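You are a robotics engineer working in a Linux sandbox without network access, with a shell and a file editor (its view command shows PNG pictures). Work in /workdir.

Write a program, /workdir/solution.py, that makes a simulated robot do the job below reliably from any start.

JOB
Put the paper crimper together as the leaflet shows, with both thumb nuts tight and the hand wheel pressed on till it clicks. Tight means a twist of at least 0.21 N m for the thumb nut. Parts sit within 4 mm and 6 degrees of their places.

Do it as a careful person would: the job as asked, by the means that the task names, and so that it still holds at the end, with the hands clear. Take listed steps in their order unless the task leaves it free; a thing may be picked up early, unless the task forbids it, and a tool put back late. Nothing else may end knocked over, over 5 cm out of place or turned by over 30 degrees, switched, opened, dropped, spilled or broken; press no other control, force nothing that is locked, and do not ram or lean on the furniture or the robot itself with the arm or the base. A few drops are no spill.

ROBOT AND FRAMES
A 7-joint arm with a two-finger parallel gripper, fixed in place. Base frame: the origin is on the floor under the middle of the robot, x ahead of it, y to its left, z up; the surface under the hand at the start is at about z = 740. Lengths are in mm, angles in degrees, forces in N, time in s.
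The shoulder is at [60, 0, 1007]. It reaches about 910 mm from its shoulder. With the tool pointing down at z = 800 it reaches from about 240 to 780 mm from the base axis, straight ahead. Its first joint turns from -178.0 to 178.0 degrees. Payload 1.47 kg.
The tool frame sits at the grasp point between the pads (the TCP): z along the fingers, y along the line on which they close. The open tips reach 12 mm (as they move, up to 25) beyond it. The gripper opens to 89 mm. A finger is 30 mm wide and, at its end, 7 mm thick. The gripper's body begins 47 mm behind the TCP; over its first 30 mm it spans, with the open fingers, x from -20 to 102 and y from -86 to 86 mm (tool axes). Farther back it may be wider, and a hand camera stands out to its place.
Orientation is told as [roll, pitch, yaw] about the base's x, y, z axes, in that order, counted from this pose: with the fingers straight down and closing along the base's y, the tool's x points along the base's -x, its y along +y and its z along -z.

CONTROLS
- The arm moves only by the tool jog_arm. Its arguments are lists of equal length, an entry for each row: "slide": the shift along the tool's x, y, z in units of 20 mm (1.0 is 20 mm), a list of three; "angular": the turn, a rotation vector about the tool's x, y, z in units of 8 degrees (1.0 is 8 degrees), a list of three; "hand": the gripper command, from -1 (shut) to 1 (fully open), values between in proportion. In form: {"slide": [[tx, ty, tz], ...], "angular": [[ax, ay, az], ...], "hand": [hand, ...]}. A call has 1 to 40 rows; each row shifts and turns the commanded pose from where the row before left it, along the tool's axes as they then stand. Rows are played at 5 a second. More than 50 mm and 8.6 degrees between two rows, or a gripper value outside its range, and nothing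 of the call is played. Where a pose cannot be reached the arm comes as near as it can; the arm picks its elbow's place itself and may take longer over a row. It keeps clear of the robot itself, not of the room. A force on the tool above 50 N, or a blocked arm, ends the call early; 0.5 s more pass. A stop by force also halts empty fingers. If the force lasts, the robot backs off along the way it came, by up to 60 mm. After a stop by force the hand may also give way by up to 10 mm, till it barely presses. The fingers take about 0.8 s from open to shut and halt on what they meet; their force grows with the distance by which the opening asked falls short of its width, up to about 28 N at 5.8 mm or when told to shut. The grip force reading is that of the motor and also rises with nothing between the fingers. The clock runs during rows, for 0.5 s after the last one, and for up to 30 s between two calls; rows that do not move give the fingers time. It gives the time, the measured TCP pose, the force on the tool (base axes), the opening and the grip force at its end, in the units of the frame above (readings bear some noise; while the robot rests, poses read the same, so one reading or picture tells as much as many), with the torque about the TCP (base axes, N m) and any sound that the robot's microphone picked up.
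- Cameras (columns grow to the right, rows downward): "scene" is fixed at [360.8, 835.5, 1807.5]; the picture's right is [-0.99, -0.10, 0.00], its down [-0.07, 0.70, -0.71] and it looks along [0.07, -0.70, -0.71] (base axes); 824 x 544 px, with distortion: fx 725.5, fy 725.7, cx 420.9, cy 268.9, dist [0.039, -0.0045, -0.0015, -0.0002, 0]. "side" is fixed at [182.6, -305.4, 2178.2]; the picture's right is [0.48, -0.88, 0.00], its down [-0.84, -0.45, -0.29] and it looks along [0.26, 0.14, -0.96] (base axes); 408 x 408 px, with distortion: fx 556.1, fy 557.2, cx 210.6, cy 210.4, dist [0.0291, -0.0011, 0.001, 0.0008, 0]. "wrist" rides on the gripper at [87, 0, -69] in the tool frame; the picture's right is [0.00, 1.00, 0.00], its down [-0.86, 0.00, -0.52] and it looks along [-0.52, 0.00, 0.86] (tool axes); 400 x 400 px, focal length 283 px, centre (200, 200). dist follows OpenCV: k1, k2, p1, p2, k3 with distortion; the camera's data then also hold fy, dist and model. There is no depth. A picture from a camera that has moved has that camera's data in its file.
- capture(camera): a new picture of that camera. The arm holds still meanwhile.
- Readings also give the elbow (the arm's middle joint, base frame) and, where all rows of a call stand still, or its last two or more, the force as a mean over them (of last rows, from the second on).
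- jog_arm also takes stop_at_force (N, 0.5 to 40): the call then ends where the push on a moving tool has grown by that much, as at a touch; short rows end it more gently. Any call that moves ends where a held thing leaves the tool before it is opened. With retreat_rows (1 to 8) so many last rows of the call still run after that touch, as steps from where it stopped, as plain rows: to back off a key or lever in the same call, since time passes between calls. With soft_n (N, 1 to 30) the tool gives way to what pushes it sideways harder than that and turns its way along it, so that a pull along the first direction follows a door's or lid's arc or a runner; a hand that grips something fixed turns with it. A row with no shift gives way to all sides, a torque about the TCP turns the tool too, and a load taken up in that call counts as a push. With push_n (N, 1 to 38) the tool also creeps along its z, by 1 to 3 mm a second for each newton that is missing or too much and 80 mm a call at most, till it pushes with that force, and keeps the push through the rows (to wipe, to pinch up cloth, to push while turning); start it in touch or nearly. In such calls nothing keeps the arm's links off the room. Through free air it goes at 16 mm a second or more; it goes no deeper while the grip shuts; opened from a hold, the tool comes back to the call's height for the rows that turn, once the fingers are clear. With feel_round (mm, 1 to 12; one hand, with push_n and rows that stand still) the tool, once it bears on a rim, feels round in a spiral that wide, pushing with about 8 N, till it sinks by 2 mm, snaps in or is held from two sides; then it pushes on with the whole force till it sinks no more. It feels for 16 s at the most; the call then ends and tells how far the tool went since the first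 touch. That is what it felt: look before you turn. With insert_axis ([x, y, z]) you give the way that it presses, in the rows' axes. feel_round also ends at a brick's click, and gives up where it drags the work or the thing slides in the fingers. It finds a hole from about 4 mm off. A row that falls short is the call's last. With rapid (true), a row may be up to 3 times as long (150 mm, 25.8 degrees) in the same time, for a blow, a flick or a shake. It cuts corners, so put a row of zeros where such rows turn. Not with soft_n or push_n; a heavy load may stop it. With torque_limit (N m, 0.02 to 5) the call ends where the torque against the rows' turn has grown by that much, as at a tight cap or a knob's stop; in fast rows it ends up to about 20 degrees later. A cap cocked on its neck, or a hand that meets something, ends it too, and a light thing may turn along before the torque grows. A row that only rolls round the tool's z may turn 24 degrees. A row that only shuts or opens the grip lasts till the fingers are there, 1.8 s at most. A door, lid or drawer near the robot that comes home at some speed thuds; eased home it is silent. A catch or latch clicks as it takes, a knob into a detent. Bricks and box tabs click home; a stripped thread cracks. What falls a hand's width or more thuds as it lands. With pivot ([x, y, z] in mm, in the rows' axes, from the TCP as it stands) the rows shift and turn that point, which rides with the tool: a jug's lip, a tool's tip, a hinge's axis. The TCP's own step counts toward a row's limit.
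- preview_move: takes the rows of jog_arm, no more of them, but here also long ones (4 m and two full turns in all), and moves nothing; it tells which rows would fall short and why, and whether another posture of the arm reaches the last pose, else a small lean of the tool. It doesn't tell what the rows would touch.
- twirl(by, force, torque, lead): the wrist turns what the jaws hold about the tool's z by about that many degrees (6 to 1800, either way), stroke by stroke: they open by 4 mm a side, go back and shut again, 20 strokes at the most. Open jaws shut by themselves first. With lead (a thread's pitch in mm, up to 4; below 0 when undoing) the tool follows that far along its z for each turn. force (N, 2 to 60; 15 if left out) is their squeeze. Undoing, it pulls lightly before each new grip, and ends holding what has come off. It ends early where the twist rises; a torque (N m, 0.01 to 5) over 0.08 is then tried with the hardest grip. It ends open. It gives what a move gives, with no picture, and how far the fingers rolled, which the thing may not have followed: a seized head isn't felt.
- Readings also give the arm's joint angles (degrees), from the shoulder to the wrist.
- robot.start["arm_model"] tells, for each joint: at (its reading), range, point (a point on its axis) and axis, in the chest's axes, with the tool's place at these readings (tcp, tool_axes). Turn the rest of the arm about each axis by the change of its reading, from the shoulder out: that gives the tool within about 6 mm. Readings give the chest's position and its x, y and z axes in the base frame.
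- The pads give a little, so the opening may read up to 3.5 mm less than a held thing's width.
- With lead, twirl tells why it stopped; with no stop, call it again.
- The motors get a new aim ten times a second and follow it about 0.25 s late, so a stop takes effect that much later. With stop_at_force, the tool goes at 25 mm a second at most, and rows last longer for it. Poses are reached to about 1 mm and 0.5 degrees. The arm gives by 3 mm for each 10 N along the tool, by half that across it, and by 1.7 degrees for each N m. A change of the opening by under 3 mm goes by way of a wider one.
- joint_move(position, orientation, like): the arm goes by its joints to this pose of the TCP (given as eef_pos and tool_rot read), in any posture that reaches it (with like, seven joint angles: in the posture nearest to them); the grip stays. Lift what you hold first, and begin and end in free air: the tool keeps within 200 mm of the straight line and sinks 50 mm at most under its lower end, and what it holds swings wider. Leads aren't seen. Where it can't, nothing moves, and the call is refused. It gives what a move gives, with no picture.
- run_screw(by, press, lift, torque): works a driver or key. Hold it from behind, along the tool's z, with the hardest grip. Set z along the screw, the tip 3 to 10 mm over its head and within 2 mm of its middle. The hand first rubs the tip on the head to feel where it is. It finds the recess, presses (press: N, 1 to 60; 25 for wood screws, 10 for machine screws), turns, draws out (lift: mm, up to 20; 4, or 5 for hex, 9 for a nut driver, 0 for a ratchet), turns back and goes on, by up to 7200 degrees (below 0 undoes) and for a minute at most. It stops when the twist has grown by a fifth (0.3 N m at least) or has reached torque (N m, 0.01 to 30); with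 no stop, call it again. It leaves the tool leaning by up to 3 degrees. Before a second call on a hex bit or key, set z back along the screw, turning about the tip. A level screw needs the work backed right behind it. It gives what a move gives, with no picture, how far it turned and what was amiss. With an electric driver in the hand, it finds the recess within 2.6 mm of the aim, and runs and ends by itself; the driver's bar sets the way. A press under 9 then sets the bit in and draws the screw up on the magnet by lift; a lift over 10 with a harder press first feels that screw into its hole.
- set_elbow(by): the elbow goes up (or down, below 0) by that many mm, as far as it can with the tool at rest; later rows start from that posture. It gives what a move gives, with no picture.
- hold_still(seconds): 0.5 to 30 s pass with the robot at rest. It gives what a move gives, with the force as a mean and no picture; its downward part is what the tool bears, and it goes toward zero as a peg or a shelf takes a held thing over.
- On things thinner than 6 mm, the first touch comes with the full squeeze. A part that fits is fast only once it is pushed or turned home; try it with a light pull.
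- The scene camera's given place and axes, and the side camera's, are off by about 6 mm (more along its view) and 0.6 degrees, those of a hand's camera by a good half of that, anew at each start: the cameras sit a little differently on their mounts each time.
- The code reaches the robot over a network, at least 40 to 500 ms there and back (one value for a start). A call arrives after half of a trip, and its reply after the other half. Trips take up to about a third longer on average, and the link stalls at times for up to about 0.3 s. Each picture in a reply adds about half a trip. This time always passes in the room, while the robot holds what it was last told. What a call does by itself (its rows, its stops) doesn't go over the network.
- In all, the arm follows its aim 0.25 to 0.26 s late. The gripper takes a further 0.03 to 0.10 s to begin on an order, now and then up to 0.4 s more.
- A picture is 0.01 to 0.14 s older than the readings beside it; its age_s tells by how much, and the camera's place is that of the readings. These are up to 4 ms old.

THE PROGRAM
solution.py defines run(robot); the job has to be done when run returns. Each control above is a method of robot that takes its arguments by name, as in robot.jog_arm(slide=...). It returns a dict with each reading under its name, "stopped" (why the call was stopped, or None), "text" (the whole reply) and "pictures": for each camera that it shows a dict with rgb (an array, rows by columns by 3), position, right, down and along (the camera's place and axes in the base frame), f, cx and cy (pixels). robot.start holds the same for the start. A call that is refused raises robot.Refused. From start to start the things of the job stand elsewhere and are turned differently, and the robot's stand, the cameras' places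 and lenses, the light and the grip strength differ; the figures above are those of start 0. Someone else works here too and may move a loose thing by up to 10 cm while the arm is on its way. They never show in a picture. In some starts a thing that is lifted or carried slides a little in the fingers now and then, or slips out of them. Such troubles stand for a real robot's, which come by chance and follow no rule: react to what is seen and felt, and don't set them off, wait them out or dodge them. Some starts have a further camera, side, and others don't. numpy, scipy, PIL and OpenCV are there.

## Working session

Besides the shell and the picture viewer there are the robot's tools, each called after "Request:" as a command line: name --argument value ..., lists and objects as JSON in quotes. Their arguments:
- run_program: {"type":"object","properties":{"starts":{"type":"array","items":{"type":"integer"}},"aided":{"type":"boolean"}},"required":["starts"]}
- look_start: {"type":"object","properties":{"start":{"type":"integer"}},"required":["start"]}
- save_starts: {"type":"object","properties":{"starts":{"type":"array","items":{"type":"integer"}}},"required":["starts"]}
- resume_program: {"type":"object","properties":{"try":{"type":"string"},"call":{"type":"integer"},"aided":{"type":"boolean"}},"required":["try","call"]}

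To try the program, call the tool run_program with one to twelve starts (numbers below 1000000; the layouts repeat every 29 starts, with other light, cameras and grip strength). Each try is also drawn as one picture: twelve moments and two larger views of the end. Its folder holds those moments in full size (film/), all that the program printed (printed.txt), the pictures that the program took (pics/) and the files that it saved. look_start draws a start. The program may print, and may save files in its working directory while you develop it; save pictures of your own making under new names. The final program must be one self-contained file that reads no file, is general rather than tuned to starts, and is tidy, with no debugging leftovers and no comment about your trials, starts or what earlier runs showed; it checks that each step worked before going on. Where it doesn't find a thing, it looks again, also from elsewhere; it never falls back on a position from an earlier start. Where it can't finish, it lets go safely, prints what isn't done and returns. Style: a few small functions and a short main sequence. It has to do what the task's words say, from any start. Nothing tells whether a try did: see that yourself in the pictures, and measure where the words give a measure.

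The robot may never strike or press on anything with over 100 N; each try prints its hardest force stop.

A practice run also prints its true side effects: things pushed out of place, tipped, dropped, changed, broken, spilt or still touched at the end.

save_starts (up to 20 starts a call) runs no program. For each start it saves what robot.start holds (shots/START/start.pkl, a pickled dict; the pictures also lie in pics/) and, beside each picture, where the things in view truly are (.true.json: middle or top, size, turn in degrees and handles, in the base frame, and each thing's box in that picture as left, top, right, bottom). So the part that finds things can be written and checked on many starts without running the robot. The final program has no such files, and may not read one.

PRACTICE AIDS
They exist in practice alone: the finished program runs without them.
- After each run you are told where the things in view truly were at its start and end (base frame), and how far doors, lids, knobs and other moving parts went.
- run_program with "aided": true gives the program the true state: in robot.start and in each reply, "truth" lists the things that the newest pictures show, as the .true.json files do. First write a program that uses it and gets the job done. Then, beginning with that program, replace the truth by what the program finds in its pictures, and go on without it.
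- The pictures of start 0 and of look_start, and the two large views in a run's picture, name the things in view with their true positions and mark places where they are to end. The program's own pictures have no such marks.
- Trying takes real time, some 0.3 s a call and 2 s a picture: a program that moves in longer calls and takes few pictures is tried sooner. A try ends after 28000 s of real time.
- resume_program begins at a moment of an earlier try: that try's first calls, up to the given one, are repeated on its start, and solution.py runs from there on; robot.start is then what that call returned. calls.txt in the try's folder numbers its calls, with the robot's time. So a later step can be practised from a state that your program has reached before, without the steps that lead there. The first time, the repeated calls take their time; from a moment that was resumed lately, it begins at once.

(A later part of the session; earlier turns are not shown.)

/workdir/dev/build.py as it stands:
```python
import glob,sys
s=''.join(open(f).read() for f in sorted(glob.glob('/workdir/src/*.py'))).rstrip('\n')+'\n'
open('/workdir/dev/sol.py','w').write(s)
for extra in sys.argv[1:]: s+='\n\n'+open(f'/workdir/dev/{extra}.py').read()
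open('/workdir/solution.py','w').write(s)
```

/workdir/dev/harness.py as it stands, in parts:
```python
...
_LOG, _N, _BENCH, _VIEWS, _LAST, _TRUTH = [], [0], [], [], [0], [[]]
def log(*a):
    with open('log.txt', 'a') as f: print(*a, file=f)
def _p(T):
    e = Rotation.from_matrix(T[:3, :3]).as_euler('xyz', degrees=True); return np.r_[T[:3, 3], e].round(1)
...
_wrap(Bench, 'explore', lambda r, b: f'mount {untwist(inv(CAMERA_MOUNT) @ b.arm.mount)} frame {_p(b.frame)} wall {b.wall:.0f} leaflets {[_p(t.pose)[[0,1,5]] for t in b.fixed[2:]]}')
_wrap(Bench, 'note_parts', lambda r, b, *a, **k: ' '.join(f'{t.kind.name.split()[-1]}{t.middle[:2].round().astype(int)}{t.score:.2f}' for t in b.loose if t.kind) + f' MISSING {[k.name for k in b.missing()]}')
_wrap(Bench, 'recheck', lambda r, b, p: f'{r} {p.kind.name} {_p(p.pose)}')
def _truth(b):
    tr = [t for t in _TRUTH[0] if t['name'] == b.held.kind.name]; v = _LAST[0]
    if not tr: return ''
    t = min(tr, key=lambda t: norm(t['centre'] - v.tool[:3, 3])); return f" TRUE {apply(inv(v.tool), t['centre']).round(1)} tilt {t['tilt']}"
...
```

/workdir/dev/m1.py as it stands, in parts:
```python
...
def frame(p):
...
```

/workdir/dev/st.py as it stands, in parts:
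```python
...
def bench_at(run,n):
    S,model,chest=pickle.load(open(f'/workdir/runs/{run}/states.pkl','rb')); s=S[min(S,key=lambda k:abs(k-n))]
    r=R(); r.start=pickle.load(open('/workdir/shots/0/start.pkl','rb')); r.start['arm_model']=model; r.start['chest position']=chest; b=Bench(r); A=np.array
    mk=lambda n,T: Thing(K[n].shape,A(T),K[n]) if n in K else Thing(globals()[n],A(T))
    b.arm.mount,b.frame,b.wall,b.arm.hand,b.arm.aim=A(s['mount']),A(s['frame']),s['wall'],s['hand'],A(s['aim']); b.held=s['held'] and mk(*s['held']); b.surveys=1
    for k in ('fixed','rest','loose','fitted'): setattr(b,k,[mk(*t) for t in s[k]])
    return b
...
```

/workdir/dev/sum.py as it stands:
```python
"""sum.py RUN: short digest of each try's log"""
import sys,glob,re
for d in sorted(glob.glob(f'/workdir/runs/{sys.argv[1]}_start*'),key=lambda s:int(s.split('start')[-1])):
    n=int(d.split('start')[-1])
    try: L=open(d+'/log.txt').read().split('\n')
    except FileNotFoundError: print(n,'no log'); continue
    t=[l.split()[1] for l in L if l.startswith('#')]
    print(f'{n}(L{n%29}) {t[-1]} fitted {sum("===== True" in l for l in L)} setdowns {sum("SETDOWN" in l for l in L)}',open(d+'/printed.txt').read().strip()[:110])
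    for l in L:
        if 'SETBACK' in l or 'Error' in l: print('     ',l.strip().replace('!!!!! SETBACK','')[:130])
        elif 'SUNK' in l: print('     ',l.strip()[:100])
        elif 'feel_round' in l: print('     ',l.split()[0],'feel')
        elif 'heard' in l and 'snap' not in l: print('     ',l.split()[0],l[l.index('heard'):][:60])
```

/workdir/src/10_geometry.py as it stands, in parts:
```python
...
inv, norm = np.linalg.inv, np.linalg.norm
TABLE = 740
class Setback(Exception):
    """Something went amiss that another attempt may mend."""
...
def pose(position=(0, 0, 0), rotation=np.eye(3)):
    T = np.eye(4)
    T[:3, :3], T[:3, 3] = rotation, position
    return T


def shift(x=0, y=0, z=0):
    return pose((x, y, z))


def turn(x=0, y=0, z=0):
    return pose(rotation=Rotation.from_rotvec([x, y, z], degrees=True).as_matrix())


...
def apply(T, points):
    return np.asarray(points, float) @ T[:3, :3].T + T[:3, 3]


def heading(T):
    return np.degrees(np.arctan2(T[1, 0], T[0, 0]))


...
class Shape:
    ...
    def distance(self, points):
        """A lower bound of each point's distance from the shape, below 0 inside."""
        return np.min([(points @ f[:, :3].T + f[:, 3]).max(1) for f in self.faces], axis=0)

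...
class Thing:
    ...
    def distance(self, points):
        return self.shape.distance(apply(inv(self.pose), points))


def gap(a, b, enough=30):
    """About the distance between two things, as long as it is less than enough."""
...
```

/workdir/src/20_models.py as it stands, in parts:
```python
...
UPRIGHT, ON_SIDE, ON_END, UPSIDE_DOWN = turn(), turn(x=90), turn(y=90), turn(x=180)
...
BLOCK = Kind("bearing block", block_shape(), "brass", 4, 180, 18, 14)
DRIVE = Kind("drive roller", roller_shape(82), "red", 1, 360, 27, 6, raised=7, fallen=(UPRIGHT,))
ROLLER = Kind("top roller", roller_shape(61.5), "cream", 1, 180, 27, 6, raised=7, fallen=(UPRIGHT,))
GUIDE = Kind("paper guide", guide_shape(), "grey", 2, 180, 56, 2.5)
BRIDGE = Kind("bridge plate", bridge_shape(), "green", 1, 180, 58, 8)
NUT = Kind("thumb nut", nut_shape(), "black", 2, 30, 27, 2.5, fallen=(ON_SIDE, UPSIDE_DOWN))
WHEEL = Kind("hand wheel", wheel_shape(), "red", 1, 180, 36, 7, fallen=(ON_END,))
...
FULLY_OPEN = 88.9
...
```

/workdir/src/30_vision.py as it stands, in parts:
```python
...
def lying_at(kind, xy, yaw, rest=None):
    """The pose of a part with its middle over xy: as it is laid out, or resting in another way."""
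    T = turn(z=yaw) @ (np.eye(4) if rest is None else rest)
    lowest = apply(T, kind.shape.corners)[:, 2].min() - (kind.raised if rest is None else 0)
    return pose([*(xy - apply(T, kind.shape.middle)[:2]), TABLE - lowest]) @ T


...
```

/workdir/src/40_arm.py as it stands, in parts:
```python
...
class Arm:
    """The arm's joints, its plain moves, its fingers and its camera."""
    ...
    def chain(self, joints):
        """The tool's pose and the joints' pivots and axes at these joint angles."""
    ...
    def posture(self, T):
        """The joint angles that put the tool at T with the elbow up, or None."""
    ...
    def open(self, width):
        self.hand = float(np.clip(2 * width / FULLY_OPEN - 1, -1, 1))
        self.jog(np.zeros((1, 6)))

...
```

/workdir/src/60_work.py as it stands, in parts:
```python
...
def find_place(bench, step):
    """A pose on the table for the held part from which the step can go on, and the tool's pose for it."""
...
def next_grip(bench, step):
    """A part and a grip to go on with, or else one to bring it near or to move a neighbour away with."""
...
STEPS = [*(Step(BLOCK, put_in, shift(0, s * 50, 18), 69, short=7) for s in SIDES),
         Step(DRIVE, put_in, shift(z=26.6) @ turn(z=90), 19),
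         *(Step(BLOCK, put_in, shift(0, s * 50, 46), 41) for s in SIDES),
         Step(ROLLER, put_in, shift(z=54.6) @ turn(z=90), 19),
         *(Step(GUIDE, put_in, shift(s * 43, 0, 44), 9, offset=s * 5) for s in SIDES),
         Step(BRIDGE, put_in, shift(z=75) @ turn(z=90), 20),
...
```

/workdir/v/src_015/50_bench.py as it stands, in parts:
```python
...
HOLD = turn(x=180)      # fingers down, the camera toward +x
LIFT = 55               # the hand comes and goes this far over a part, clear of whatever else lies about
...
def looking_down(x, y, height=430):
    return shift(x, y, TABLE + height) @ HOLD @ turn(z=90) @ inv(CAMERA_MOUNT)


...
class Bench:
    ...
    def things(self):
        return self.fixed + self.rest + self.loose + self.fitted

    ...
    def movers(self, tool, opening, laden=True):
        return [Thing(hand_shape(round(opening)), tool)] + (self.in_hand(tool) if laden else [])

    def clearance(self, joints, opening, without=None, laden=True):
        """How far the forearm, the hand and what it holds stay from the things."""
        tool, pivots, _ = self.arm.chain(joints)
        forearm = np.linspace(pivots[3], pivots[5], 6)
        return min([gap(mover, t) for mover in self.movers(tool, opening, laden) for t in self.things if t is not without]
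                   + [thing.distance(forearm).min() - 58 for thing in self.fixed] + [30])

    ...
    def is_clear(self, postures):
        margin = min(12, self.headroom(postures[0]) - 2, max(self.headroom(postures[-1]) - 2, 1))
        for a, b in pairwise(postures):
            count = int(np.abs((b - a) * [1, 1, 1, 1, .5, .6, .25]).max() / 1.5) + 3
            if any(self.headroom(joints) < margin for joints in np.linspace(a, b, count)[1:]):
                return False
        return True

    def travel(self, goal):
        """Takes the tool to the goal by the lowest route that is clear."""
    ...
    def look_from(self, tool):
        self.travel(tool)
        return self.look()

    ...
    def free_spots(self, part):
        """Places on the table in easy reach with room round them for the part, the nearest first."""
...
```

```bash
cd /workdir; cat > dev/ed.py <<'EOF'
def sub(p,old,new,cnt=1):
    s=open(p).read(); assert old in s,(p,old); open(p,'w').write(s.replace(old,new) if cnt==0 else s.replace(old,new,cnt))
def between(p,a,b,new):
    s=open(p).read(); i=s.index(a); j=s.index(b,i) if b else len(s); open(p,'w').write(s[:i]+new+s[j:])
G,M,V,A,B,W=('/workdir/src/'+n for n in ('10_geometry.py','20_models.py','30_vision.py','40_arm.py','50_bench.py','60_work.py'))
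EOF
python - <<'EOF'
import sys; sys.path.insert(0,'dev')
from ed import *
between(G,'def gap(',None,'''def gap(a, b, enough=30):
    """About the distance between two things, as long as it is less than enough."""
    least = enough
    for one, other in ((a, b), (b, a)):
        low, high, T = one.shape.low - enough, one.shape.high + enough, inv(one.pose) @ other.pose
        corners = apply(T, other.shape.corners)
        if (corners.min(0) > high).any() or (corners.max(0) < low).any():
            return enough
        points = apply(T, other.shape.skeleton)
        least = one.shape.distance(points[((points > low) & (points < high)).all(1)]).min(initial=least)
    return least


''')
between(B,'    def clearance(','    def is_clear(','''    def clearance(self, tool, opening, without=None, laden=True):
        """How far the hand and what it holds stay from the things."""
        return min([gap(mover, thing, 14) for mover in self.movers(tool, opening, laden)
                    for thing in self.things if thing is not without], default=14)

    def forearm_clearance(self, joints):
        pivots = self.arm.chain(joints)[1]
        return min([thing.distance(np.linspace(pivots[3], pivots[5], 6)).min() - 58 for thing in self.fixed], default=14)

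    def room(self, tool, opening, without=None, laden=False):
        """The least clearance on the way down to this pose; below 0 if the hand cannot be there."""
        if self.movers(tool, opening)[0].height < 1.5 or self.clearance(tool, opening, without, laden) < 0:
            return -1
        postures = [self.arm.posture(shift(z=z) @ tool) for z in (0, LIFT)]
        if any(joints is None for joints in postures) or np.abs(postures[0] - postures[1]).max() > 45:
            return -1
        return min(*map(self.forearm_clearance, postures),
                   *(self.clearance(shift(z=z) @ tool, opening, without, laden) for z in (0, LIFT / 2, LIFT)))

    def headroom(self, joints):
        """The clearance of the whole arm, which is to keep high over the table too."""
        tool, opening = self.arm.chain(joints)[0], self.arm.opening
        lowest = min(mover.height for mover in self.movers(tool, opening))
        return min(self.clearance(tool, opening), self.forearm_clearance(joints), lowest - 38)

''')
EOF
cat > dev/drops.py <<'EOF'
# ======== dev: opens the fingers at random moments of carrying, to test the recovery
_rng, _DROPS, _PLAN = np.random.default_rng(), [0], [None]
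_take0, _go0 = take, Arm.go
def take(bench, part, grip, exact):
    _PLAN[0] = None
    r = _take0(bench, part, grip, exact)
    if r and exact and _DROPS[0] < _MAXDROPS and _rng.random() < _PDROP.get(part.kind.name, .3):
        _DROPS[0] += 1
        mode = _rng.choice(_MODES); arm = bench.arm; T = arm.tool
        if mode == 'tilt':
            try:
                xy = bench.free_spots(bench.held)[_rng.integers(8)]; lean = _rng.uniform(35, 65); d = _rng.normal(size=2)
                if part.kind in (DRIVE, ROLLER): lean = 5
                G = shift(*xy, TABLE + _rng.uniform(85, 110)) @ turn(z=np.degrees(np.arctan2(xy[1], xy[0] - 60))) @ turn(y=-lean) @ HOLD @ turn(z=_rng.choice([0, 0, 50, -50, 90]))
                bench.travel(G)
            except Setback: pass
            _drop(bench, np.zeros(3), mode)
        else:
            step = STEPS[len(bench.fitted)]
            seats = [bench.frame @ step.seat @ turn(z=yaw) for yaw in range(0, 360, step.kind.symmetry)]
            seat = min(seats, key=lambda seat: abs(heading(seat @ inv(bench.held.pose))))
            G = shift(z=128 - step.seat[2, 3]) @ seat @ inv(bench.held.pose)
            way = np.r_[(G - T)[:2, 3], 0]; u = way / norm(way)
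            short = 0 if mode == 'seat' else _rng.uniform(20, 110)
            bench.travel(pose(-u * short) @ G)
            _drop(bench, u * (0 if mode == 'seat' else _rng.uniform(3, 18)), mode)
    return r
def _drop(bench, v, mode):
    arm = bench.arm; row = list(arm.tool[:3, :3].T @ v / 20); h = min(1, 2 * (arm.opening + 10) / FULLY_OPEN - 1); name = bench.held.kind.name
    arm.reading = arm.robot.jog_arm(slide=[row] * 3 + [[0, 0, 0]] * 3, angular=[[0, 0, 0]] * 6, hand=[-1, h, h, h, h, h]); arm.aim = arm.tool
    log(f'   @{_N[0]} DROPPED {mode} {name} at {apply(inv(bench.frame), arm.tool[:3, 3]).round()}')
    if mode != 'tilt':
        held, bench.held = bench.held, None
        for yaw in (-90, 0, 90): bench.look_from(bench.frame @ turn(z=yaw) @ shift(10, 0, 185) @ HOLD)
        bench.look_from(looking_down(*bench.frame[:2, 3], 330))
        known = [t.middle for t in bench.fitted + bench.loose]
        for t in _TRUTH[0]:
            if t['name'] == name and min(norm(np.array(known) - t['centre'], axis=1)) > 5: log(f'   @{_N[0]} DROPPED lies at {apply(inv(bench.frame), t["centre"]).round()} tilt {t["tilt"]}')
        bench.held = held
    raise Setback('dev drop')
_MAXDROPS, _MODES = 5, ['tilt']
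_PDROP = {'bearing block': .4, 'thumb nut': .7, 'hand wheel': .6, 'paper guide': .3, 'bridge plate': .2, 'drive roller': .2, 'top roller': .2}
EOF
python - <<'EOF'
import sys; sys.path.insert(0,'/workdir/dev')
from ed import *
H='/workdir/dev/harness.py'
sub(H,"lambda r, b, p: f'{r} {p.kind.name} {_p(p.pose)}')","lambda r, b, p: f'{r} {p.kind.name} {_p(p.pose)} up {p.pose[2, 2]:.0f}' + _near(p))")
sub(H,"def _truth(b):","""def _near(p):
    t = min((t for t in _TRUTH[0] if t['name'] == p.kind.name), key=lambda t: norm(t['centre'] - p.middle), default=None)
    return f" TRUE err {(t['centre'] - p.middle).round(1)} tilt {t['tilt']}" if t else ''
def _truth(b):""")
sub(H,"{t.score:.2f}' for t in b.loose","{t.score:.2f}{\"\" if t.upright else \"F\"}' for t in b.loose")
sub('/workdir/dev/sum.py',"if 'SETBACK' in l or","if 'dev drop' in l: pass\n        elif 'DROPPED' in l or 'recheck' in l and (' up 1' not in l or 'tilt' in l and int(l.split()[-1])>10 and 'wheel' not in l and 'roller' not in l): print('     ',re.sub(r'\\[[^]]*\\] up','up',l.strip())[:110])\n        elif 'SETBACK' in l or")
EOF
python dev/build.py harness drops; cd dev; sed -i '/^# coverage/,$d' t13.py; python t13.py; cat > t14.py <<'EOF'
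from st import *
import time
b=bench_at('015_start134',20); b.loose=b.loose[:6]
T=shift(500,0,900)@HOLD; b.arm.reading={'joint angles':b.arm.posture(T),'eef_pos':T[:3,3],'tool_rot':[0,0,180],'gripper_width':28}
for kind in (BLOCK,NUT,WHEEL,GUIDE,BRIDGE):
  step=[s for s in STEPS if s.kind is kind][0]
  for rest in kind.fallen:
    for yaw in (10,190):
        b.loose=[Thing(kind.shape,lying_at(kind,np.array([480,-300]),yaw,rest),kind)]; out=[]; t=time.time()
        for _ in range(6):
            p,g,e=next_grip(b,step)
            if e: break
            b.held=Thing(p.shape,inv(g.pose),kind); b.loose=[]; T=shift(z=LIFT)@p.pose@g.pose; b.arm.reading.update({'joint angles':b.arm.posture(T),'eef_pos':T[:3,3],'gripper_width':g.width})
            q,tool=find_place(b,step); out.append((round(q.pose[2,2]),round((tool@b.held.pose-q.pose)[2,3],1))); b.loose=[q]; b.held=None
        print(kind.name,round(rest[2,2]),round(rest[2,0]),yaw,out,e,round(time.time()-t,1))
EOF
timeout 500 python t14.py
```

```text
7.39588737487793 7.0 14 False 3.1364500375587365 [  0.     0.   140.59]
bearing block 0 0 10 [(0, 0.0), (1, 1.4)] True 0.3
bearing block 0 0 190 [(1, 1.4)] True 0.1
bearing block 0 -1 10 [(0, 0.0), (1, 1.4)] True 0.4
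bearing block 0 -1 190 [(1, 1.4)] True 0.1
bearing block -1 0 10 [(0, 1.4), (1, 1.4)] True 0.2
bearing block -1 0 190 [(0, 1.4), (1, 1.4)] True 0.1
thumb nut 0 0 10 [(0, 0.0), (1, 7.8)] True 0.3
thumb nut 0 0 190 [(1, 7.8)] True 0.1
thumb nut -1 0 10 [(0, 2.1), (1, 7.8)] True 0.2
thumb nut -1 0 190 [(0, 2.1), (1, 7.8)] True 0.2
hand wheel 0 -1 10 [(0, 0.0), (1, 0.0)] True 0.4
hand wheel 0 -1 190 [(1, 0.0)] True 0.1
paper guide 0 0 10 [(1, 7.4)] True 0.1
paper guide 0 0 190 [(1, 7.4)] True 0.1
paper guide 0 -1 10 [(0, 0.0), (1, 7.3)] True 0.4
paper guide 0 -1 190 [(1, 7.3)] True 0.1
paper guide -1 0 10 [(0, 0.0), (1, 7.3)] True 0.2
paper guide -1 0 190 [(0, 0.0), (1, 7.3)] True 0.1Traceback (most recent call last):
  File "/workdir/dev/t14.py", line 14, in <module>
    q,tool=find_place(b,step); out.append((round(q.pose[2,2]),round((tool@b.held.pose-q.pose)[2,3],1))); b.loose=[q]; b.held=None
           ~~~~~~~~~~^^^^^^^^
  File "/workdir/dev/sol.py", line 1045, in find_place
    raise Unfinished(f"there is no room to set the {held.kind.name} down")
sol.Unfinished: there is no room to set the bridge plate down
```

```bash
cd /workdir; python - <<'EOF'
import sys; sys.path.insert(0,'/workdir/dev')
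from ed import *
sub(M,'"green", 1, 180, 58, 8)','"green", 1, 180, 58, 8, fallen=(ON_END, UPSIDE_DOWN))')
EOF
python dev/build.py harness drops
```

```text
(no output)
```

Request:
run_program --starts '[146,147,149,150,163,166,167,168]' --aided true

```text
start 146: the program ran to its end; ended at 855 s after 425 calls; force stops 0; side effects: none; picture: runs/016_start146/film.png
truly, at the start (base frame, mm): bearing block middle [420.0, -201.0, 754.0], turned -27.0 degrees; bearing block middle [689.0, 95.0, 754.0], turned -153.0 degrees; bearing block middle [373.0, 28.0, 754.0], turned -107.0 degrees; bearing block middle [737.0, -11.0, 754.0], turned 163.0 degrees; drive roller middle [491.0, 100.0, 761.0], turned -178.0 degrees; top roller middle [554.0, 112.0, 761.0], turned -178.0 degrees; paper guide middle [324.0, -222.0, 748.0], turned -94.0 degrees; paper guide middle [461.0, -23.0, 748.0], turned 32.0 degrees; bridge plate middle [598.0, -229.0, 750.0], turned 131.0 degrees; thumb nut middle [697.0, -198.0, 747.0], turned -98.0 degrees; thumb nut middle [717.0, -357.0, 747.0], turned -156.0 degrees; hand wheel middle [799.0, -330.0, 758.0], turned 66.0 degrees
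truly, at the end (base frame, mm): bearing block middle [618.0, -110.0, 772.0], turned -90.0 degrees; bearing block middle [617.0, -9.0, 800.0], turned -90.0 degrees; bearing block middle [618.0, -9.0, 772.0], turned -90.0 degrees; bearing block middle [618.0, -110.0, 800.0], turned 90.0 degrees; drive roller middle [618.0, -71.0, 780.0], turned -180.0 degrees; top roller middle [618.0, -60.0, 808.0], turned 1.0 degrees; paper guide middle [662.0, -60.0, 792.0], turned -90.0 degrees; paper guide middle [575.0, -60.0, 792.0], turned 90.0 degrees; bridge plate middle [618.0, -60.0, 825.0], turned 90.0 degrees; thumb nut middle [597.0, -10.0, 842.0], turned -144.0 degrees; thumb nut middle [639.0, -110.0, 842.0], turned -162.0 degrees; hand wheel middle [618.0, -142.0, 780.0], turned 162.0 degrees; roller rest middle [521.0, 111.0, 751.0], turned -88.0 degrees; black straw middle [473.0, 313.0, 745.0], turned -91.0 degrees
The paper crimper is put together.

start 147: the program ran to its end; ended at 876 s after 427 calls; force stops 0; side effects: none; picture: runs/016_start147/film.png
truly, at the start (base frame, mm): bearing block middle [682.0, 144.0, 754.0], turned -101.0 degrees; bearing block middle [564.0, -215.0, 754.0], turned 117.0 degrees; bearing block middle [625.0, 197.0, 754.0], turned -84.0 degrees; bearing block middle [712.0, 73.0, 754.0], turned -177.0 degrees; drive roller middle [504.0, 141.0, 761.0], turned 176.0 degrees; top roller middle [568.0, 147.0, 761.0], turned 176.0 degrees; paper guide middle [689.0, -429.0, 748.0], turned 82.0 degrees; paper guide middle [475.0, -299.0, 748.0], turned -48.0 degrees; bridge plate middle [419.0, -88.0, 750.0], turned -90.0 degrees; thumb nut middle [725.0, -30.0, 747.0], turned -18.0 degrees;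 thumb nut middle [698.0, -256.0, 747.0], turned -101.0 degrees; hand wheel middle [679.0, -196.0, 758.0], turned 58.0 degrees; roller rest middle [536.0, 149.0, 751.0], turned -94.0 degrees
truly, at the end (base frame, mm): bearing block middle [618.0, -9.0, 800.0], turned -90.0 degrees; bearing block middle [618.0, -9.0, 772.0], turned 90.0 degrees; bearing block middle [618.0, -110.0, 772.0], turned -90.0 degrees; bearing block middle [618.0, -110.0, 800.0], turned -90.0 degrees; drive roller middle [618.0, -71.0, 780.0], turned 180.0 degrees; top roller middle [618.0, -60.0, 808.0], turned 180.0 degrees; paper guide middle [575.0, -59.0, 792.0], turned 90.0 degrees; paper guide middle [661.0, -60.0, 792.0], turned -90.0 degrees; bridge plate middle [619.0, -61.0, 825.0], turned -90.0 degrees; thumb nut middle [597.0, -10.0, 842.0], turned -107.0 degrees; thumb nut middle [639.0, -110.0, 842.0], turned -72.0 degrees; hand wheel middle [618.0, -142.0, 780.0], turned 170.0 degrees; roller rest middle [536.0, 149.0, 751.0], turned -94.0 degrees; black straw middle [473.0, 313.0, 745.0], turned -91.0 degrees
The paper crimper is put together.

start 149: the program ran to its end; ended at 1008 s after 429 calls; force stops 0; side effects: none; picture: runs/016_start149/film.png
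truly, at the start (base frame, mm): bearing block middle [745.0, 21.0, 754.0], turned -9.0 degrees; bearing block middle [377.0, 132.0, 754.0], turned -37.0 degrees; bearing block middle [664.0, 215.0, 754.0], turned 107.0 degrees; bearing block middle [442.0, 100.0, 754.0], turned 89.0 degrees; drive roller middle [525.0, 113.0, 761.0], turned 177.0 degrees; top roller middle [589.0, 120.0, 761.0], turned 177.0 degrees; paper guide middle [722.0, -402.0, 748.0], turned 35.0 degrees; paper guide middle [728.0, -182.0, 748.0], turned -161.0 degrees; bridge plate middle [513.0, -123.0, 750.0], turned 147.0 degrees; thumb nut middle [726.0, 84.0, 747.0], turned 128.0 degrees; thumb nut middle [403.0, -153.0, 747.0], turned 16.0 degrees; hand wheel middle [613.0, -225.0, 758.0], turned 70.0 degrees; black straw middle [473.0, 313.0, 745.0], turned -91.0 degrees; roller rest middle [557.0, 122.0, 751.0], turned -93.0 degrees; black straw middle [520.0, 321.0, 745.0], turned -88.0 degrees; blue straw middle [567.0, 315.0, 745.0], turned -91.0 degrees
truly, at the end (base frame, mm): bearing block middle [618.0, -109.0, 800.0], turned -90.0 degrees; bearing block middle [618.0, -9.0, 772.0], turned -90.0 degrees; bearing block middle [618.0, -9.0, 800.0], turned 90.0 degrees; bearing block middle [618.0, -110.0, 772.0], turned 90.0 degrees; drive roller middle [619.0, -70.0, 780.0], turned 180.0 degrees; top roller middle [618.0, -60.0, 808.0], turned 0.0 degrees; paper guide middle [576.0, -60.0, 792.0], turned 90.0 degrees; paper guide middle [661.0, -60.0, 792.0], turned 90.0 degrees; bridge plate middle [618.0, -59.0, 825.0], turned 90.0 degrees; thumb nut middle [639.0, -110.0, 842.0], turned 34.0 degrees; thumb nut middle [597.0, -10.0, 842.0], turned -15.0 degrees;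 hand wheel middle [618.0, -140.0, 780.0], turned 1.0 degrees; roller rest middle [557.0, 122.0, 751.0], turned -93.0 degrees; black straw middle [473.0, 313.0, 745.0], turned -91.0 degrees
The paper crimper is put together.

start 150: the program ran to its end; ended at 1086 s after 494 calls; force stops 0; side effects: none; picture: runs/016_start150/film.png
truly, at the start (base frame, mm): bearing block middle [368.0, -69.0, 754.0], turned 18.0 degrees; bearing block middle [718.0, -188.0, 754.0], turned -96.0 degrees; bearing block middle [464.0, -74.0, 754.0], turned 46.0 degrees; bearing block middle [692.0, 28.0, 754.0], turned 41.0 degrees; drive roller middle [539.0, 96.0, 761.0], turned 178.0 degrees; top roller middle [603.0, 103.0, 761.0], turned 178.0 degrees; paper guide middle [574.0, -391.0, 748.0], turned 88.0 degrees; paper guide middle [785.0, -327.0, 748.0], turned 85.0 degrees; bridge plate middle [463.0, -301.0, 750.0], turned -67.0 degrees; thumb nut middle [737.0, -117.0, 747.0], turned 39.0 degrees; thumb nut middle [659.0, -230.0, 747.0], turned 67.0 degrees; hand wheel middle [746.0, -244.0, 758.0], turned 52.0 degrees
truly, at the end (base frame, mm): bearing block middle [618.0, -59.0, 772.0], turned 90.0 degrees; bearing block middle [618.0, -161.0, 800.0], turned -90.0 degrees; bearing block middle [618.0, -160.0, 772.0], turned 90.0 degrees; bearing block middle [618.0, -59.0, 800.0], turned 90.0 degrees; drive roller middle [618.0, -121.0, 780.0], turned 180.0 degrees; top roller middle [618.0, -110.0, 808.0], turned 0.0 degrees; paper guide middle [661.0, -110.0, 792.0], turned 90.0 degrees; paper guide middle [575.0, -110.0, 792.0], turned 90.0 degrees; bridge plate middle [617.0, -110.0, 825.0], turned -90.0 degrees; thumb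 nut middle [639.0, -160.0, 842.0], turned -15.0 degrees; thumb nut middle [597.0, -60.0, 842.0], turned -46.0 degrees; hand wheel middle [618.0, -192.0, 780.0], turned 179.0 degrees; roller rest middle [571.0, 104.0, 751.0], turned -92.0 degrees; black straw middle [473.0, 263.0, 745.0], turned -91.0 degrees; black straw middle [520.0, 271.0, 745.0], turned -88.0 degrees; blue straw middle [567.0, 265.0, 745.0], turned -91.0 degrees
The paper crimper is put together.

start 163: the program ran to its end; ended at 1060 s after 539 calls; force stops 0; side effects: none; picture: runs/016_start163/film.png
truly, at the start (base frame, mm): bearing block middle [481.0, -219.0, 754.0], turned 151.0 degrees; bearing block middle [572.0, 18.0, 754.0], turned 31.0 degrees; bearing block middle [779.0, 141.0, 754.0], turned -66.0 degrees; bearing block middle [656.0, 93.0, 754.0], turned -92.0 degrees; drive roller middle [442.0, -52.0, 761.0], turned -174.0 degrees; top roller middle [505.0, -36.0, 761.0], turned -174.0 degrees; paper guide middle [673.0, 33.0, 748.0], turned 37.0 degrees; paper guide middle [657.0, -339.0, 748.0], turned 119.0 degrees; bridge plate middle [462.0, -351.0, 750.0], turned -173.0 degrees; thumb nut middle [542.0, -439.0, 747.0], turned -154.0 degrees; thumb nut middle [677.0, -442.0, 747.0], turned 148.0 degrees; hand wheel middle [743.0, -369.0, 758.0], turned 63.0 degrees; roller rest middle [472.0, -39.0, 751.0], turned -84.0 degrees; black straw middle [473.0, 213.0, 745.0], turned -91.0 degrees
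truly, at the end (base frame, mm): bearing block middle [618.0, -110.0, 772.0], turned 91.0 degrees; bearing block middle [618.0, -211.0, 772.0], turned 90.0 degrees; bearing block middle [617.0, -210.0, 800.0], turned -90.0 degrees; bearing block middle [618.0, -110.0, 800.0], turned -91.0 degrees; drive roller middle [618.0, -170.0, 780.0], turned 180.0 degrees; top roller middle [618.0, -158.0, 808.0], turned 180.0 degrees; paper guide middle [673.0, 34.0, 748.0], turned 34.0 degrees; paper guide middle [657.0, -339.0, 748.0], turned 119.0 degrees; bridge plate middle [462.0, -351.0, 750.0], turned -173.0 degrees; thumb nut middle [542.0, -439.0, 747.0], turned -154.0 degrees; thumb nut middle [677.0, -442.0, 747.0], turned 148.0 degrees; hand wheel middle [743.0, -369.0, 758.0], turned 63.0 degrees; roller rest middle [472.0, -39.0, 751.0], turned -84.0 degrees; black straw middle [473.0, 213.0, 745.0], turned -91.0 degrees; black straw middle [520.0, 221.0, 745.0], turned -88.0 degrees; blue straw middle [567.0, 215.0, 745.0], turned -91.0 degrees
solution.py:1289: UserWarning: Gimbal lock detected. Setting third angle to zero since it is not possible to uniquely determine all angles.
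  s = show(r, *a, **k)
Stopped: no top roller is to be seen. Not done: top roller, paper guide, paper guide, bridge plate, thumb nut, thumb nut, hand wheel

start 166: the program ran to its end; ended at 1409 s after 642 calls; force stops 0; side effects: none; picture: runs/016_start166/film.png
truly, at the start (base frame, mm): bearing block middle [778.0, 69.0, 754.0], turned -155.0 degrees; bearing block middle [619.0, 59.0, 754.0], turned -102.0 degrees; bearing block middle [619.0, -47.0, 754.0], turned 34.0 degrees; bearing block middle [675.0, 70.0, 754.0], turned -125.0 degrees; drive roller middle [483.0, -20.0, 761.0], turned -148.0 degrees; top roller middle [532.0, 22.0, 761.0], turned -148.0 degrees; paper guide middle [422.0, -148.0, 748.0], turned 109.0 degrees; paper guide middle [634.0, -345.0, 748.0], turned 58.0 degrees; bridge plate middle [494.0, -372.0, 750.0], turned -147.0 degrees; thumb nut middle [499.0, -248.0, 747.0], turned 16.0 degrees; thumb nut middle [752.0, -506.0, 747.0], turned -103.0 degrees; hand wheel middle [719.0, -428.0, 758.0], turned 99.0 degrees; wooden bead middle [470.0, 318.0, 747.0], turned 0.0 degrees; black straw middle [473.0, 213.0, 745.0], turned -91.0 degrees; wooden bead middle [470.0, 366.0, 747.0], turned 0.0 degrees; black straw middle [520.0, 221.0, 745.0], turned -88.0 degrees
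truly, at the end (base frame, mm): bearing block middle [619.0, -209.0, 800.0], turned -90.0 degrees; bearing block middle [619.0, -211.0, 772.0], turned -90.0 degrees; bearing block middle [618.0, -110.0, 772.0], turned -90.0 degrees; bearing block middle [618.0, -110.0, 800.0], turned -90.0 degrees; drive roller middle [619.0, -171.0, 780.0], turned -180.0 degrees; top roller middle [618.0, -161.0, 808.0], turned -180.0 degrees; paper guide middle [661.0, -160.0, 792.0], turned 90.0 degrees; paper guide middle [576.0, -160.0, 792.0], turned 90.0 degrees; bridge plate middle [618.0, -160.0, 825.0], turned 90.0 degrees; thumb nut middle [597.0, -110.0, 842.0], turned 11.0 degrees; thumb nut middle [766.0, -241.0, 747.0], turned 80.0 degrees; hand wheel middle [630.0, -358.0, 758.0], turned 60.0 degrees; roller rest middle [504.0, 5.0, 751.0], turned -58.0 degrees; black straw middle [473.0, 213.0, 745.0], turned -91.0 degrees; black straw middle [520.0, 221.0, 745.0], turned -88.0 degrees; blue straw middle [567.0, 215.0, 745.0], turned -91.0 degrees
Stopped: the thumb nut is no longer there. Not done: thumb nut, hand wheel

start 167: the program ran to its end; ended at 1202 s after 525 calls; force stops 0; side effects: none; picture: runs/016_start167/film.png
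truly, at the start (base frame, mm): bearing block middle [519.0, -110.0, 754.0], turned -63.0 degrees; bearing block middle [576.0, -102.0, 754.0], turned 41.0 degrees; bearing block middle [584.0, -210.0, 754.0], turned 123.0 degrees; bearing block middle [419.0, -41.0, 754.0], turned 151.0 degrees; drive roller middle [610.0, 58.0, 761.0], turned 166.0 degrees; top roller middle [674.0, 52.0, 761.0], turned 166.0 degrees; paper guide middle [605.0, -327.0, 748.0], turned -44.0 degrees; paper guide middle [772.0, -476.0, 748.0], turned -57.0 degrees; bridge plate middle [653.0, -428.0, 750.0], turned -166.0 degrees; thumb nut middle [680.0, -268.0, 747.0], turned -58.0 degrees; thumb nut middle [498.0, -239.0, 747.0], turned -103.0 degrees; hand wheel middle [884.0, -291.0, 758.0], turned 128.0 degrees; black straw middle [523.0, 263.0, 745.0], turned -91.0 degrees; black straw middle [570.0, 271.0, 745.0], turned -88.0 degrees; roller rest middle [642.0, 60.0, 751.0], turned -104.0 degrees; blue straw middle [617.0, 265.0, 745.0], turned -91.0 degrees
truly, at the end (base frame, mm): bearing block middle [667.0, -60.0, 800.0], turned -90.0 degrees; bearing block middle [669.0, -160.0, 772.0], turned -90.0 degrees; bearing block middle [668.0, -160.0, 800.0], turned -90.0 degrees; bearing block middle [668.0, -60.0, 772.0], turned 90.0 degrees; drive roller middle [669.0, -119.0, 780.0], turned -180.0 degrees; top roller middle [667.0, -110.0, 808.0], turned 0.0 degrees; paper guide middle [712.0, -110.0, 792.0], turned -90.0 degrees; paper guide middle [626.0, -110.0, 792.0], turned -90.0 degrees; bridge plate middle [669.0, -111.0, 825.0], turned 90.0 degrees; thumb nut middle [689.0, -160.0, 842.0], turned -106.0 degrees; thumb nut middle [647.0, -60.0, 842.0],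 turned -127.0 degrees; hand wheel middle [884.0, -291.0, 758.0], turned 128.0 degrees; roller rest middle [642.0, 60.0, 751.0], turned -104.0 degrees; black straw middle [523.0, 263.0, 745.0], turned -91.0 degrees; black straw middle [570.0, 271.0, 745.0], turned -88.0 degrees; blue straw middle [617.0, 265.0, 745.0], turned -91.0 degrees
solution.py:1289: UserWarning: Gimbal lock detected. Setting third angle to zero since it is not possible to uniquely determine all angles.
  s = show(r, *a, **k)
Stopped: the hand cannot get at the hand wheel. Not done: hand wheel

start 168: the program ran to its end; ended at 1088 s after 506 calls; force stops 0; side effects: none; picture: runs/016_start168/film.png
truly, at the start (base frame, mm): bearing block middle [539.0, -35.0, 754.0], turned 46.0 degrees; bearing block middle [625.0, -148.0, 754.0], turned -57.0 degrees; bearing block middle [774.0, -108.0, 754.0], turned -164.0 degrees; bearing block middle [479.0, 0.0, 754.0], turned 160.0 degrees; drive roller middle [593.0, 179.0, 761.0], turned 158.0 degrees; top roller middle [656.0, 163.0, 761.0], turned 158.0 degrees; paper guide middle [717.0, -176.0, 748.0], turned 130.0 degrees; paper guide middle [603.0, -294.0, 748.0], turned 100.0 degrees; bridge plate middle [476.0, -162.0, 750.0], turned 74.0 degrees; thumb nut middle [678.0, -332.0, 747.0], turned 12.0 degrees; thumb nut middle [765.0, -42.0, 747.0], turned 4.0 degrees; hand wheel middle [794.0, -210.0, 758.0], turned 106.0 degrees
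truly, at the end (base frame, mm): bearing block middle [668.0, -60.0, 772.0], turned 90.0 degrees; bearing block middle [668.0, 40.0, 800.0], turned 90.0 degrees; bearing block middle [669.0, -60.0, 800.0], turned 90.0 degrees; bearing block middle [668.0, 40.0, 772.0], turned 90.0 degrees; drive roller middle [668.0, -20.0, 780.0], turned 180.0 degrees; top roller middle [669.0, -10.0, 808.0], turned -180.0 degrees; paper guide middle [626.0, -10.0, 792.0], turned 90.0 degrees; paper guide middle [712.0, -10.0, 792.0], turned 90.0 degrees; bridge plate middle [668.0, -11.0, 825.0], turned -90.0 degrees; thumb nut middle [647.0, 40.0, 842.0], turned -11.0 degrees; thumb nut middle [765.0, -42.0, 747.0], turned 4.0 degrees; hand wheel middle [794.0, -210.0, 758.0], turned 106.0 degrees; roller rest middle [626.0, 176.0, 751.0], turned -112.0 degrees
solution.py:1289: UserWarning: Gimbal lock detected. Setting third angle to zero since it is not possible to uniquely determine all angles.
  s = show(r, *a, **k)
Stopped: the thumb nut is no longer there. Not done: thumb nut, hand wheel
```

```bash
cd /workdir
python dev/sum.py 016 | uniq -f1 -c | cut -c7-125 | head -120
```

```text
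1 146(L1) t855 fitted 12 setdowns 2 The paper crimper is put together.
1       @106 recheck True bearing block up -1 TRUE err [-1.  -0.3  0. ] tilt 0
1       @118  the arm has no clear way
1       @119 DROPPED tilt bearing block at [120.  48.  93.]
1       @133  the arm has no clear way
1       @134 DROPPED tilt bearing block at [119.  48.  94.]
1       @148  the arm has no clear way
1       @149 DROPPED tilt bearing block at [116.  47.  93.]
1       @157 recheck True bearing block up -1 TRUE err [0.  0.3 0. ] tilt 0
1       @163 recheck True bearing block up -1 TRUE err [-0.1  0.2  0. ] tilt 0
1       @202 DROPPED tilt top roller at [-139. -226.   97.]
1       @257  the arm has no clear way
1       @258 DROPPED tilt paper guide at [-159.   43.   79.]
1 147(L2) t876 fitted 12 setdowns 1 The paper crimper is put together.
1       @28  the arm has no clear way
1       @29 DROPPED tilt bearing block at [ -53. -155.   94.]
1       @37 recheck True bearing block up -1 TRUE err [-0.2 -0.2  0. ] tilt 0
1       @52  the arm has no clear way
1       @53 DROPPED tilt bearing block at [ -53. -155.   95.]
1       @67  the arm has no clear way
1       @68 DROPPED tilt bearing block at [ -54. -155.   94.]
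1       @82  the arm has no clear way
1       @83 DROPPED tilt bearing block at [ -55. -157.   94.]
1       @97  the arm has no clear way
1       @98 DROPPED tilt bearing block at [ -57. -159.   94.]
1       @269 recheck True paper guide up -1 TRUE err [ 0.9 -0.5 -0. ] tilt 0
1       @275 recheck True paper guide up -1 TRUE err [ 0.8 -0.4 -0. ] tilt 0
1 149(L4) t1008 fitted 12 setdowns 1 The paper crimper is put together.
1       @42 recheck True bearing block up -1 TRUE err [-0.2 -0.6  0. ] tilt 0
1       @86 check_hold [-10.03  -0.24  19.2 ] SUNK TRUE [-10.   -0.6  19.2] tilt 90
1       @89 check_hold [-10.03  -0.24  19.43] SUNK TRUE [-10.6  -0.   19.4] tilt 90
1       @119 recheck True bearing block up -1 TRUE err [-0.2 -1.1  0. ] tilt 0
1       @178  the arm has no clear way
1       @179 DROPPED tilt paper guide at [ 108. -119.   79.]
1       @233  the arm has no clear way
1       @234 DROPPED tilt paper guide at [  10. -301.   79.]
1       @254  the arm has no clear way
1       @255 DROPPED tilt paper guide at [  11. -306.   79.]
1       @275  the arm has no clear way
1       @276 DROPPED tilt paper guide at [  12. -307.   81.]
1       @342 check_hold [ 0.4  -0.05 21.62] SUNK TRUE [-0.3  0.4 21. ] tilt 1
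1       @364  the arm has no clear way
1       @365 DROPPED tilt thumb nut at [108. 144.  83.]
1 150(L5) t1086 fitted 12 setdowns 5 The paper crimper is put together.
1       @44 recheck True bearing block up -1 TRUE err [-0.1 -0.4  0. ] tilt 0
1       @119 recheck True bearing block up -1 TRUE err [ 0.9 -0.4  0. ] tilt 0
1       @176  the fingers missed the paper guide
1       @250  the arm has no clear way
1       @251 DROPPED tilt bridge plate at [-156. -191.   84.]
1       @288  the arm has no clear way
1       @289 DROPPED tilt thumb nut at [  41. -120.   83.]
1       @303  the arm has no clear way
1       @304 DROPPED tilt thumb nut at [  22. -226.   83.]
1       @312 recheck True thumb nut up 0 TRUE err [ 0.2  0.4 -0.3] tilt 90
1       @328 recheck True thumb nut up -0 TRUE err [ 0.4  0.  -0.3] tilt 90
1       @350  the arm has no clear way
1       @351 DROPPED tilt thumb nut at [ -66. -150.   83.]
1       @368  the arm has no clear way
1       @369 DROPPED tilt thumb nut at [ -64. -106.   83.]
1 163(L18) t1060 fitted 5 setdowns 2 solution.py:1289: UserWarning: Gimbal lock detected. Setting third angle to zero s
1       @21  the bearing block is no longer there
1       @56  the arm has no clear way
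1       @57 DROPPED tilt bearing block at [-46. 177.  93.]
1       @84  the arm has no clear way
1       @85 DROPPED tilt bearing block at [-45. 177.  95.]
1       @112  the arm has no clear way
1       @113 DROPPED tilt bearing block at [-45. 176.  94.]
1       @124 recheck True bearing block up 0 TRUE err [-0.9 -0.8  0.1] tilt 90
1       @131 recheck True bearing block up 0 TRUE err [-1.3  0.1  0. ] tilt 90
1       @138 recheck True bearing block up 0 TRUE err [-0.1 -0.5  0.1] tilt 90
1       @184 DROPPED tilt drive roller at [-238.  -48.   87.]
1       @221  the arm has no clear way
1       @222 DROPPED tilt bearing block at [ 37. 253.  94.]
1       @265 recheck True bearing block up -1 TRUE err [3.8 1.9 8. ] tilt 0
1       @277 recheck True bearing block up -1 TRUE err [4.4 1.5 8. ] tilt 0
1       @289 recheck True bearing block up -1 TRUE err [3.7 1.8 8. ] tilt 0
1       @301 recheck True bearing block up -1 TRUE err [4.4 1.8 8. ] tilt 0
1       @313 recheck True bearing block up -1 TRUE err [3.9 1.8 8. ] tilt 0
1       @325 recheck True bearing block up -1 TRUE err [3.5 1.5 8. ] tilt 0
1       @325  the bearing block could not be gripped
2       @332 recheck True bearing block up -1 TRUE err [3.7 1.7 8. ] tilt 0
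1       #372 feel
1       @389 check_hold [-0.66 -0.09 19.46] SUNK TRUE [ 0.9  0.  19.1] tilt 90
1       @392 check_hold [-0.66 -0.09 19.57] SUNK TRUE [ 1.4  0.5 18.9] tilt 90
1       #396 feel
1       @400  the top roller is not in its place
9       @417  no top roller is to be seen
1 166(L21) t1408 fitted 10 setdowns 5 Stopped: the thumb nut is no longer there. Not done: thumb nut, hand wheel
1       @28  the arm has no clear way
1       @29 DROPPED tilt bearing block at [  1. 112.  95.]
1       @68  the arm has no clear way
1       @69 DROPPED tilt bearing block at [  1. 220.  94.]
1       @108 check_hold [10.12  0.34 20.17] SUNK TRUE [12.1  0.4 19.2] tilt 90
1       @111 check_hold [10.12  0.34 19.88] SUNK TRUE [12.   0.4 19. ] tilt 90
1       @120 recheck True bearing block up -1 TRUE err [-0.1 -0.   0. ] tilt 0
1       #182 feel
1       @182  the bearing block does not go in
1       #213 feel
1       @213  the bearing block does not go in
1       @234  the arm has no clear way
1       @235 DROPPED tilt bearing block at [ -38. -124.   94.]
1       #259 feel
1       @295  the arm has no clear way
1       @296 DROPPED tilt paper guide at [-192.   15.   79.]
1       @339  the part has slipped out
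1       @447  the arm has no clear way
1       @448 DROPPED tilt thumb nut at [ -38. -273.   83.]
1       @456 recheck True thumb nut up -1 TRUE err [-0.1  0.1 -0.6] tilt 180
1       @461 recheck True thumb nut up 1 TRUE err [ 0.1 -0.9 -0.6] tilt 180
1       @466 recheck True thumb nut up -1 TRUE err [-0.2 -0.  -0.6] tilt 180
1       @471 recheck True thumb nut up -1 TRUE err [ 0.   0.3 -0.6] tilt 180
1       @476  the fingers missed the thumb nut
2       @483 recheck True thumb nut up -1
1       @495  the held thing left the tool; the commanded pose is now the measured one
1       @505 recheck True thumb nut up -1 TRUE err [ 0.3  0.3 -0.6] tilt 180
1       @508 recheck True thumb nut up -1 TRUE err [-0.3  0.1 -0.6] tilt 180
1       @514 recheck True thumb nut up 1 TRUE err [ 0.7  1.  -0.6] tilt 180
1       @520 recheck True thumb nut up -1 TRUE err [-0.3  0.1 -0.6] tilt 180
1       @526 recheck True thumb nut up 1 TRUE err [ 0.6  1.2 -0.6] tilt 180
1       @532 recheck True thumb nut up -1 TRUE err [-0.1  0.1 -0.6] tilt 180
```

```bash
cd /workdir; f(){ awk -v a=$2 -v b=$3 '{n=$1; gsub(/[#@]/,"",n); if(n+0>=a&&n+0<=b)print}' runs/$1/log.txt | cut -c1-${4:-170}; }; f 016_start163 392 400; echo; f 016_start150 170 176; echo; f 016_start166 168 182; grep "is_fitted" runs/016_start166/log.txt | head -4
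```

```text
   @392 check_hold [-0.66 -0.09 19.57] SUNK TRUE [ 1.4  0.5 18.9] tilt 90
#393 t697 joint err [0.1 0.2 0.8] -> [618.2, -160.4, 845.0] [-0.3, 0.1, 90.1] F[-0.7, -0.2, 0.5] w27.0 
#394 t698 jog_a 5x[ 0.   0.  17.5] w0 {'stop_at_force': 6} -> [618.6, -160.4, 844.4] [-0.2, 0.5, 89.9] F[-1.0, -0.1, 0.5] w27.0 stopped in row 3: the force on the tool ch
#395 t699 jog_a 1x[ 0. -0. -3.] w0  -> [618.3, -160.8, 848.1] [0.1, 0.0, 89.8] F[-0.2, 0.6, -1.0] w27.0 
#396 t712 jog_a 3x[0. 0. 0.] w0 {'push_n': 8, 'feel_round': 4} -> [617.6, -157.2, 826.1] [-0.2, -1.9, 89.6] F[-0.5, -0.4, -0.5] w27.0 the tool went since the first touch:
#397 t713 jog_a 1x[0. 0. 0.] w36  -> [617.7, -157.4, 826.1] [-0.2, -1.9, 89.6] F[0.5, 1.0, 0.0] w36.0 
#398 t715 jog_a 7x[ -1.9  -0.3 -63.9] w36  -> [617.5, -157.8, 889.5] [-0.3, -1.9, 89.6] F[-0.1, -0.8, 0.0] w36.0 
#399 t718 joint err [ 0.2  0.5 -0.5] -> [638.4, -159.4, 889.5] [-0.2, -0.1, 180.0] F[-0.3, 0.2, 0.9] w36.0 
   @400 is_fitted ===== False top roller [ 0.58 -2.55  3.33 -0.31  0.5  -0.03] s0.77
   @400 !!!!! SETBACK the top roller is not in its place

#170 t274 joint err [-0.1  0.1 -0.1] -> [579.0, -390.9, 819.0] [0.0, 0.0, 178.2] F[-0.7, 1.4, -0.4] w69.9 
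   @171 recheck True paper guide [ 574.  -391.   740.     0.     0.    -1.5] up 1 TRUE err [-0.  0. -0.] tilt 0
#172 t277 joint err [-0.   0.7  0.4] -> [579.0, -390.5, 804.5] [0.0, 0.0, 178.2] F[-0.1, 0.3, 0.3] w69.9 
#173 t280 jog_a 10x[ 0.   0.  38.5] w70 {'stop_at_force': 5} -> [578.9, -390.8, 764.3] [0.0, 0.0, 178.3] F[-0.5, 0.1, -0.3] w69.9 
#174 t280 joint err [-0.4  0.1  0.4] -> [578.6, -391.1, 764.5] [0.0, 0.0, 178.2] F[-0.1, 0.5, -0.8] w69.9 
#175 t282 jog_a 1x[0. 0. 0.] w0  -> [579.0, -390.9, 764.4] [0.0, 0.0, 178.3] F[0.2, 0.3, 1.9] w0.0 
#176 t284 jog_a 1x[0. 0. 0.] w70  -> [579.3, -391.2, 763.9] [-0.1, 0.0, 178.3] F[-0.1, -0.4, -1.1] w70.4 
   @176 !!!!! SETBACK the fingers missed the paper guide

#168 t311 joint err [-0.2  0.5  0.5] -> [680.4, 16.7, 779.5] [0.0, 0.0, 100.3] F[-0.3, -0.8, -0.2] w32.2 
#169 t312 jog_a 1x[0. 0. 0.] w0  -> [681.3, 16.3, 779.9] [-0.1, 0.0, 100.3] F[0.0, -0.2, 0.8] w18.3 
   @170 note_hold True bearing block [-0.05  0.2  25.9 ] s0.67 TRUE [ 0.2  0.4 26. ] tilt 0
#171 t315 jog_a 4x[  0.  -0. -55.] w0  -> [679.9, 16.8, 834.0] [0.1, 0.0, 100.3] F[0.6, -0.2, -1.8] w18.3 
   @171 fetch ----- holds bearing block
#172 t316 joint err [-0.2 -0.1  0.2] -> [679.7, 16.7, 908.1] [0.1, 0.0, 100.4] F[-0.6, -0.4, 0.3] w18.3 
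#173 t318 joint err [-0.6  0.2 -0.1] -> [659.3, -100.9, 908.1] [-0.1, 0.2, 139.9] F[1.4, -0.8, 0.0] w18.3 
#174 t321 joint err [ 0.5 -0.5  0.9] -> [618.5, -210.6, 908.8] [0.0, 0.2, 179.7] F[-0.5, -0.6, -0.9] w18.3 
   @175 check_hold [-0.05  0.2  25.9 ] TRUE [ 0.4 -0.5 26.4] tilt 0
#176 t323 joint err [ 0.3 -0.6  0.4] -> [618.3, -210.7, 875.3] [0.0, 0.2, -179.8] F[0.2, -0.3, -0.7] w18.3 
#177 t324 joint err [ 0.4 -0.5  1. ] -> [618.4, -210.6, 869.9] [0.0, 0.2, -179.8] F[0.2, 0.0, 0.5] w18.3 
   @178 check_hold [-0.05  0.2  25.9 ] TRUE [-0.1 -0.4 25.7] tilt 0
#179 t326 joint err [ 0.1 -0.2  0.3] -> [618.1, -210.3, 864.2] [0.0, 0.2, -179.8] F[-1.2, 0.2, -0.4] w18.3 
#180 t329 jog_a 10x[-0.   0.  39.5] w0 {'stop_at_force': 6} -> [618.5, -209.8, 833.1] [0.0, 0.2, -179.8] F[0.3, -0.5, 0.3] w18.3 stopped in row 10: the force on the tool 
#181 t330 jog_a 1x[ 0. -0. -3.] w0  -> [618.4, -209.9, 835.9] [0.0, 0.2, -179.8] F[-0.6, -0.7, -1.2] w18.3 
#182 t337 jog_a 3x[0. 0. 0.] w0 {'push_n': 8, 'feel_round': 4} -> [617.3, -209.8, 833.2] [0.3, 1.3, -179.8] F[0.0, -0.6, 0.0] w18.3 the tool went since the first touch: [
   @182 !!!!! SETBACK the bearing block does not go in
   @58 is_fitted ===== True bearing block [ 0.13  0.44  0.24  0.72 -0.05 -0.13] s0.78
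   @95 is_fitted ===== True bearing block [ 0.38 -1.14  0.65 -0.75  0.03 -0.24] s0.88
   @117 is_fitted ===== True drive roller [-1.78 -1.03 -0.79  0.01  1.39  0.05] s0.72
   @145 is_fitted ===== True bearing block [ 0.42  0.09  0.52  0.36  0.12 -0.08] s0.79
```

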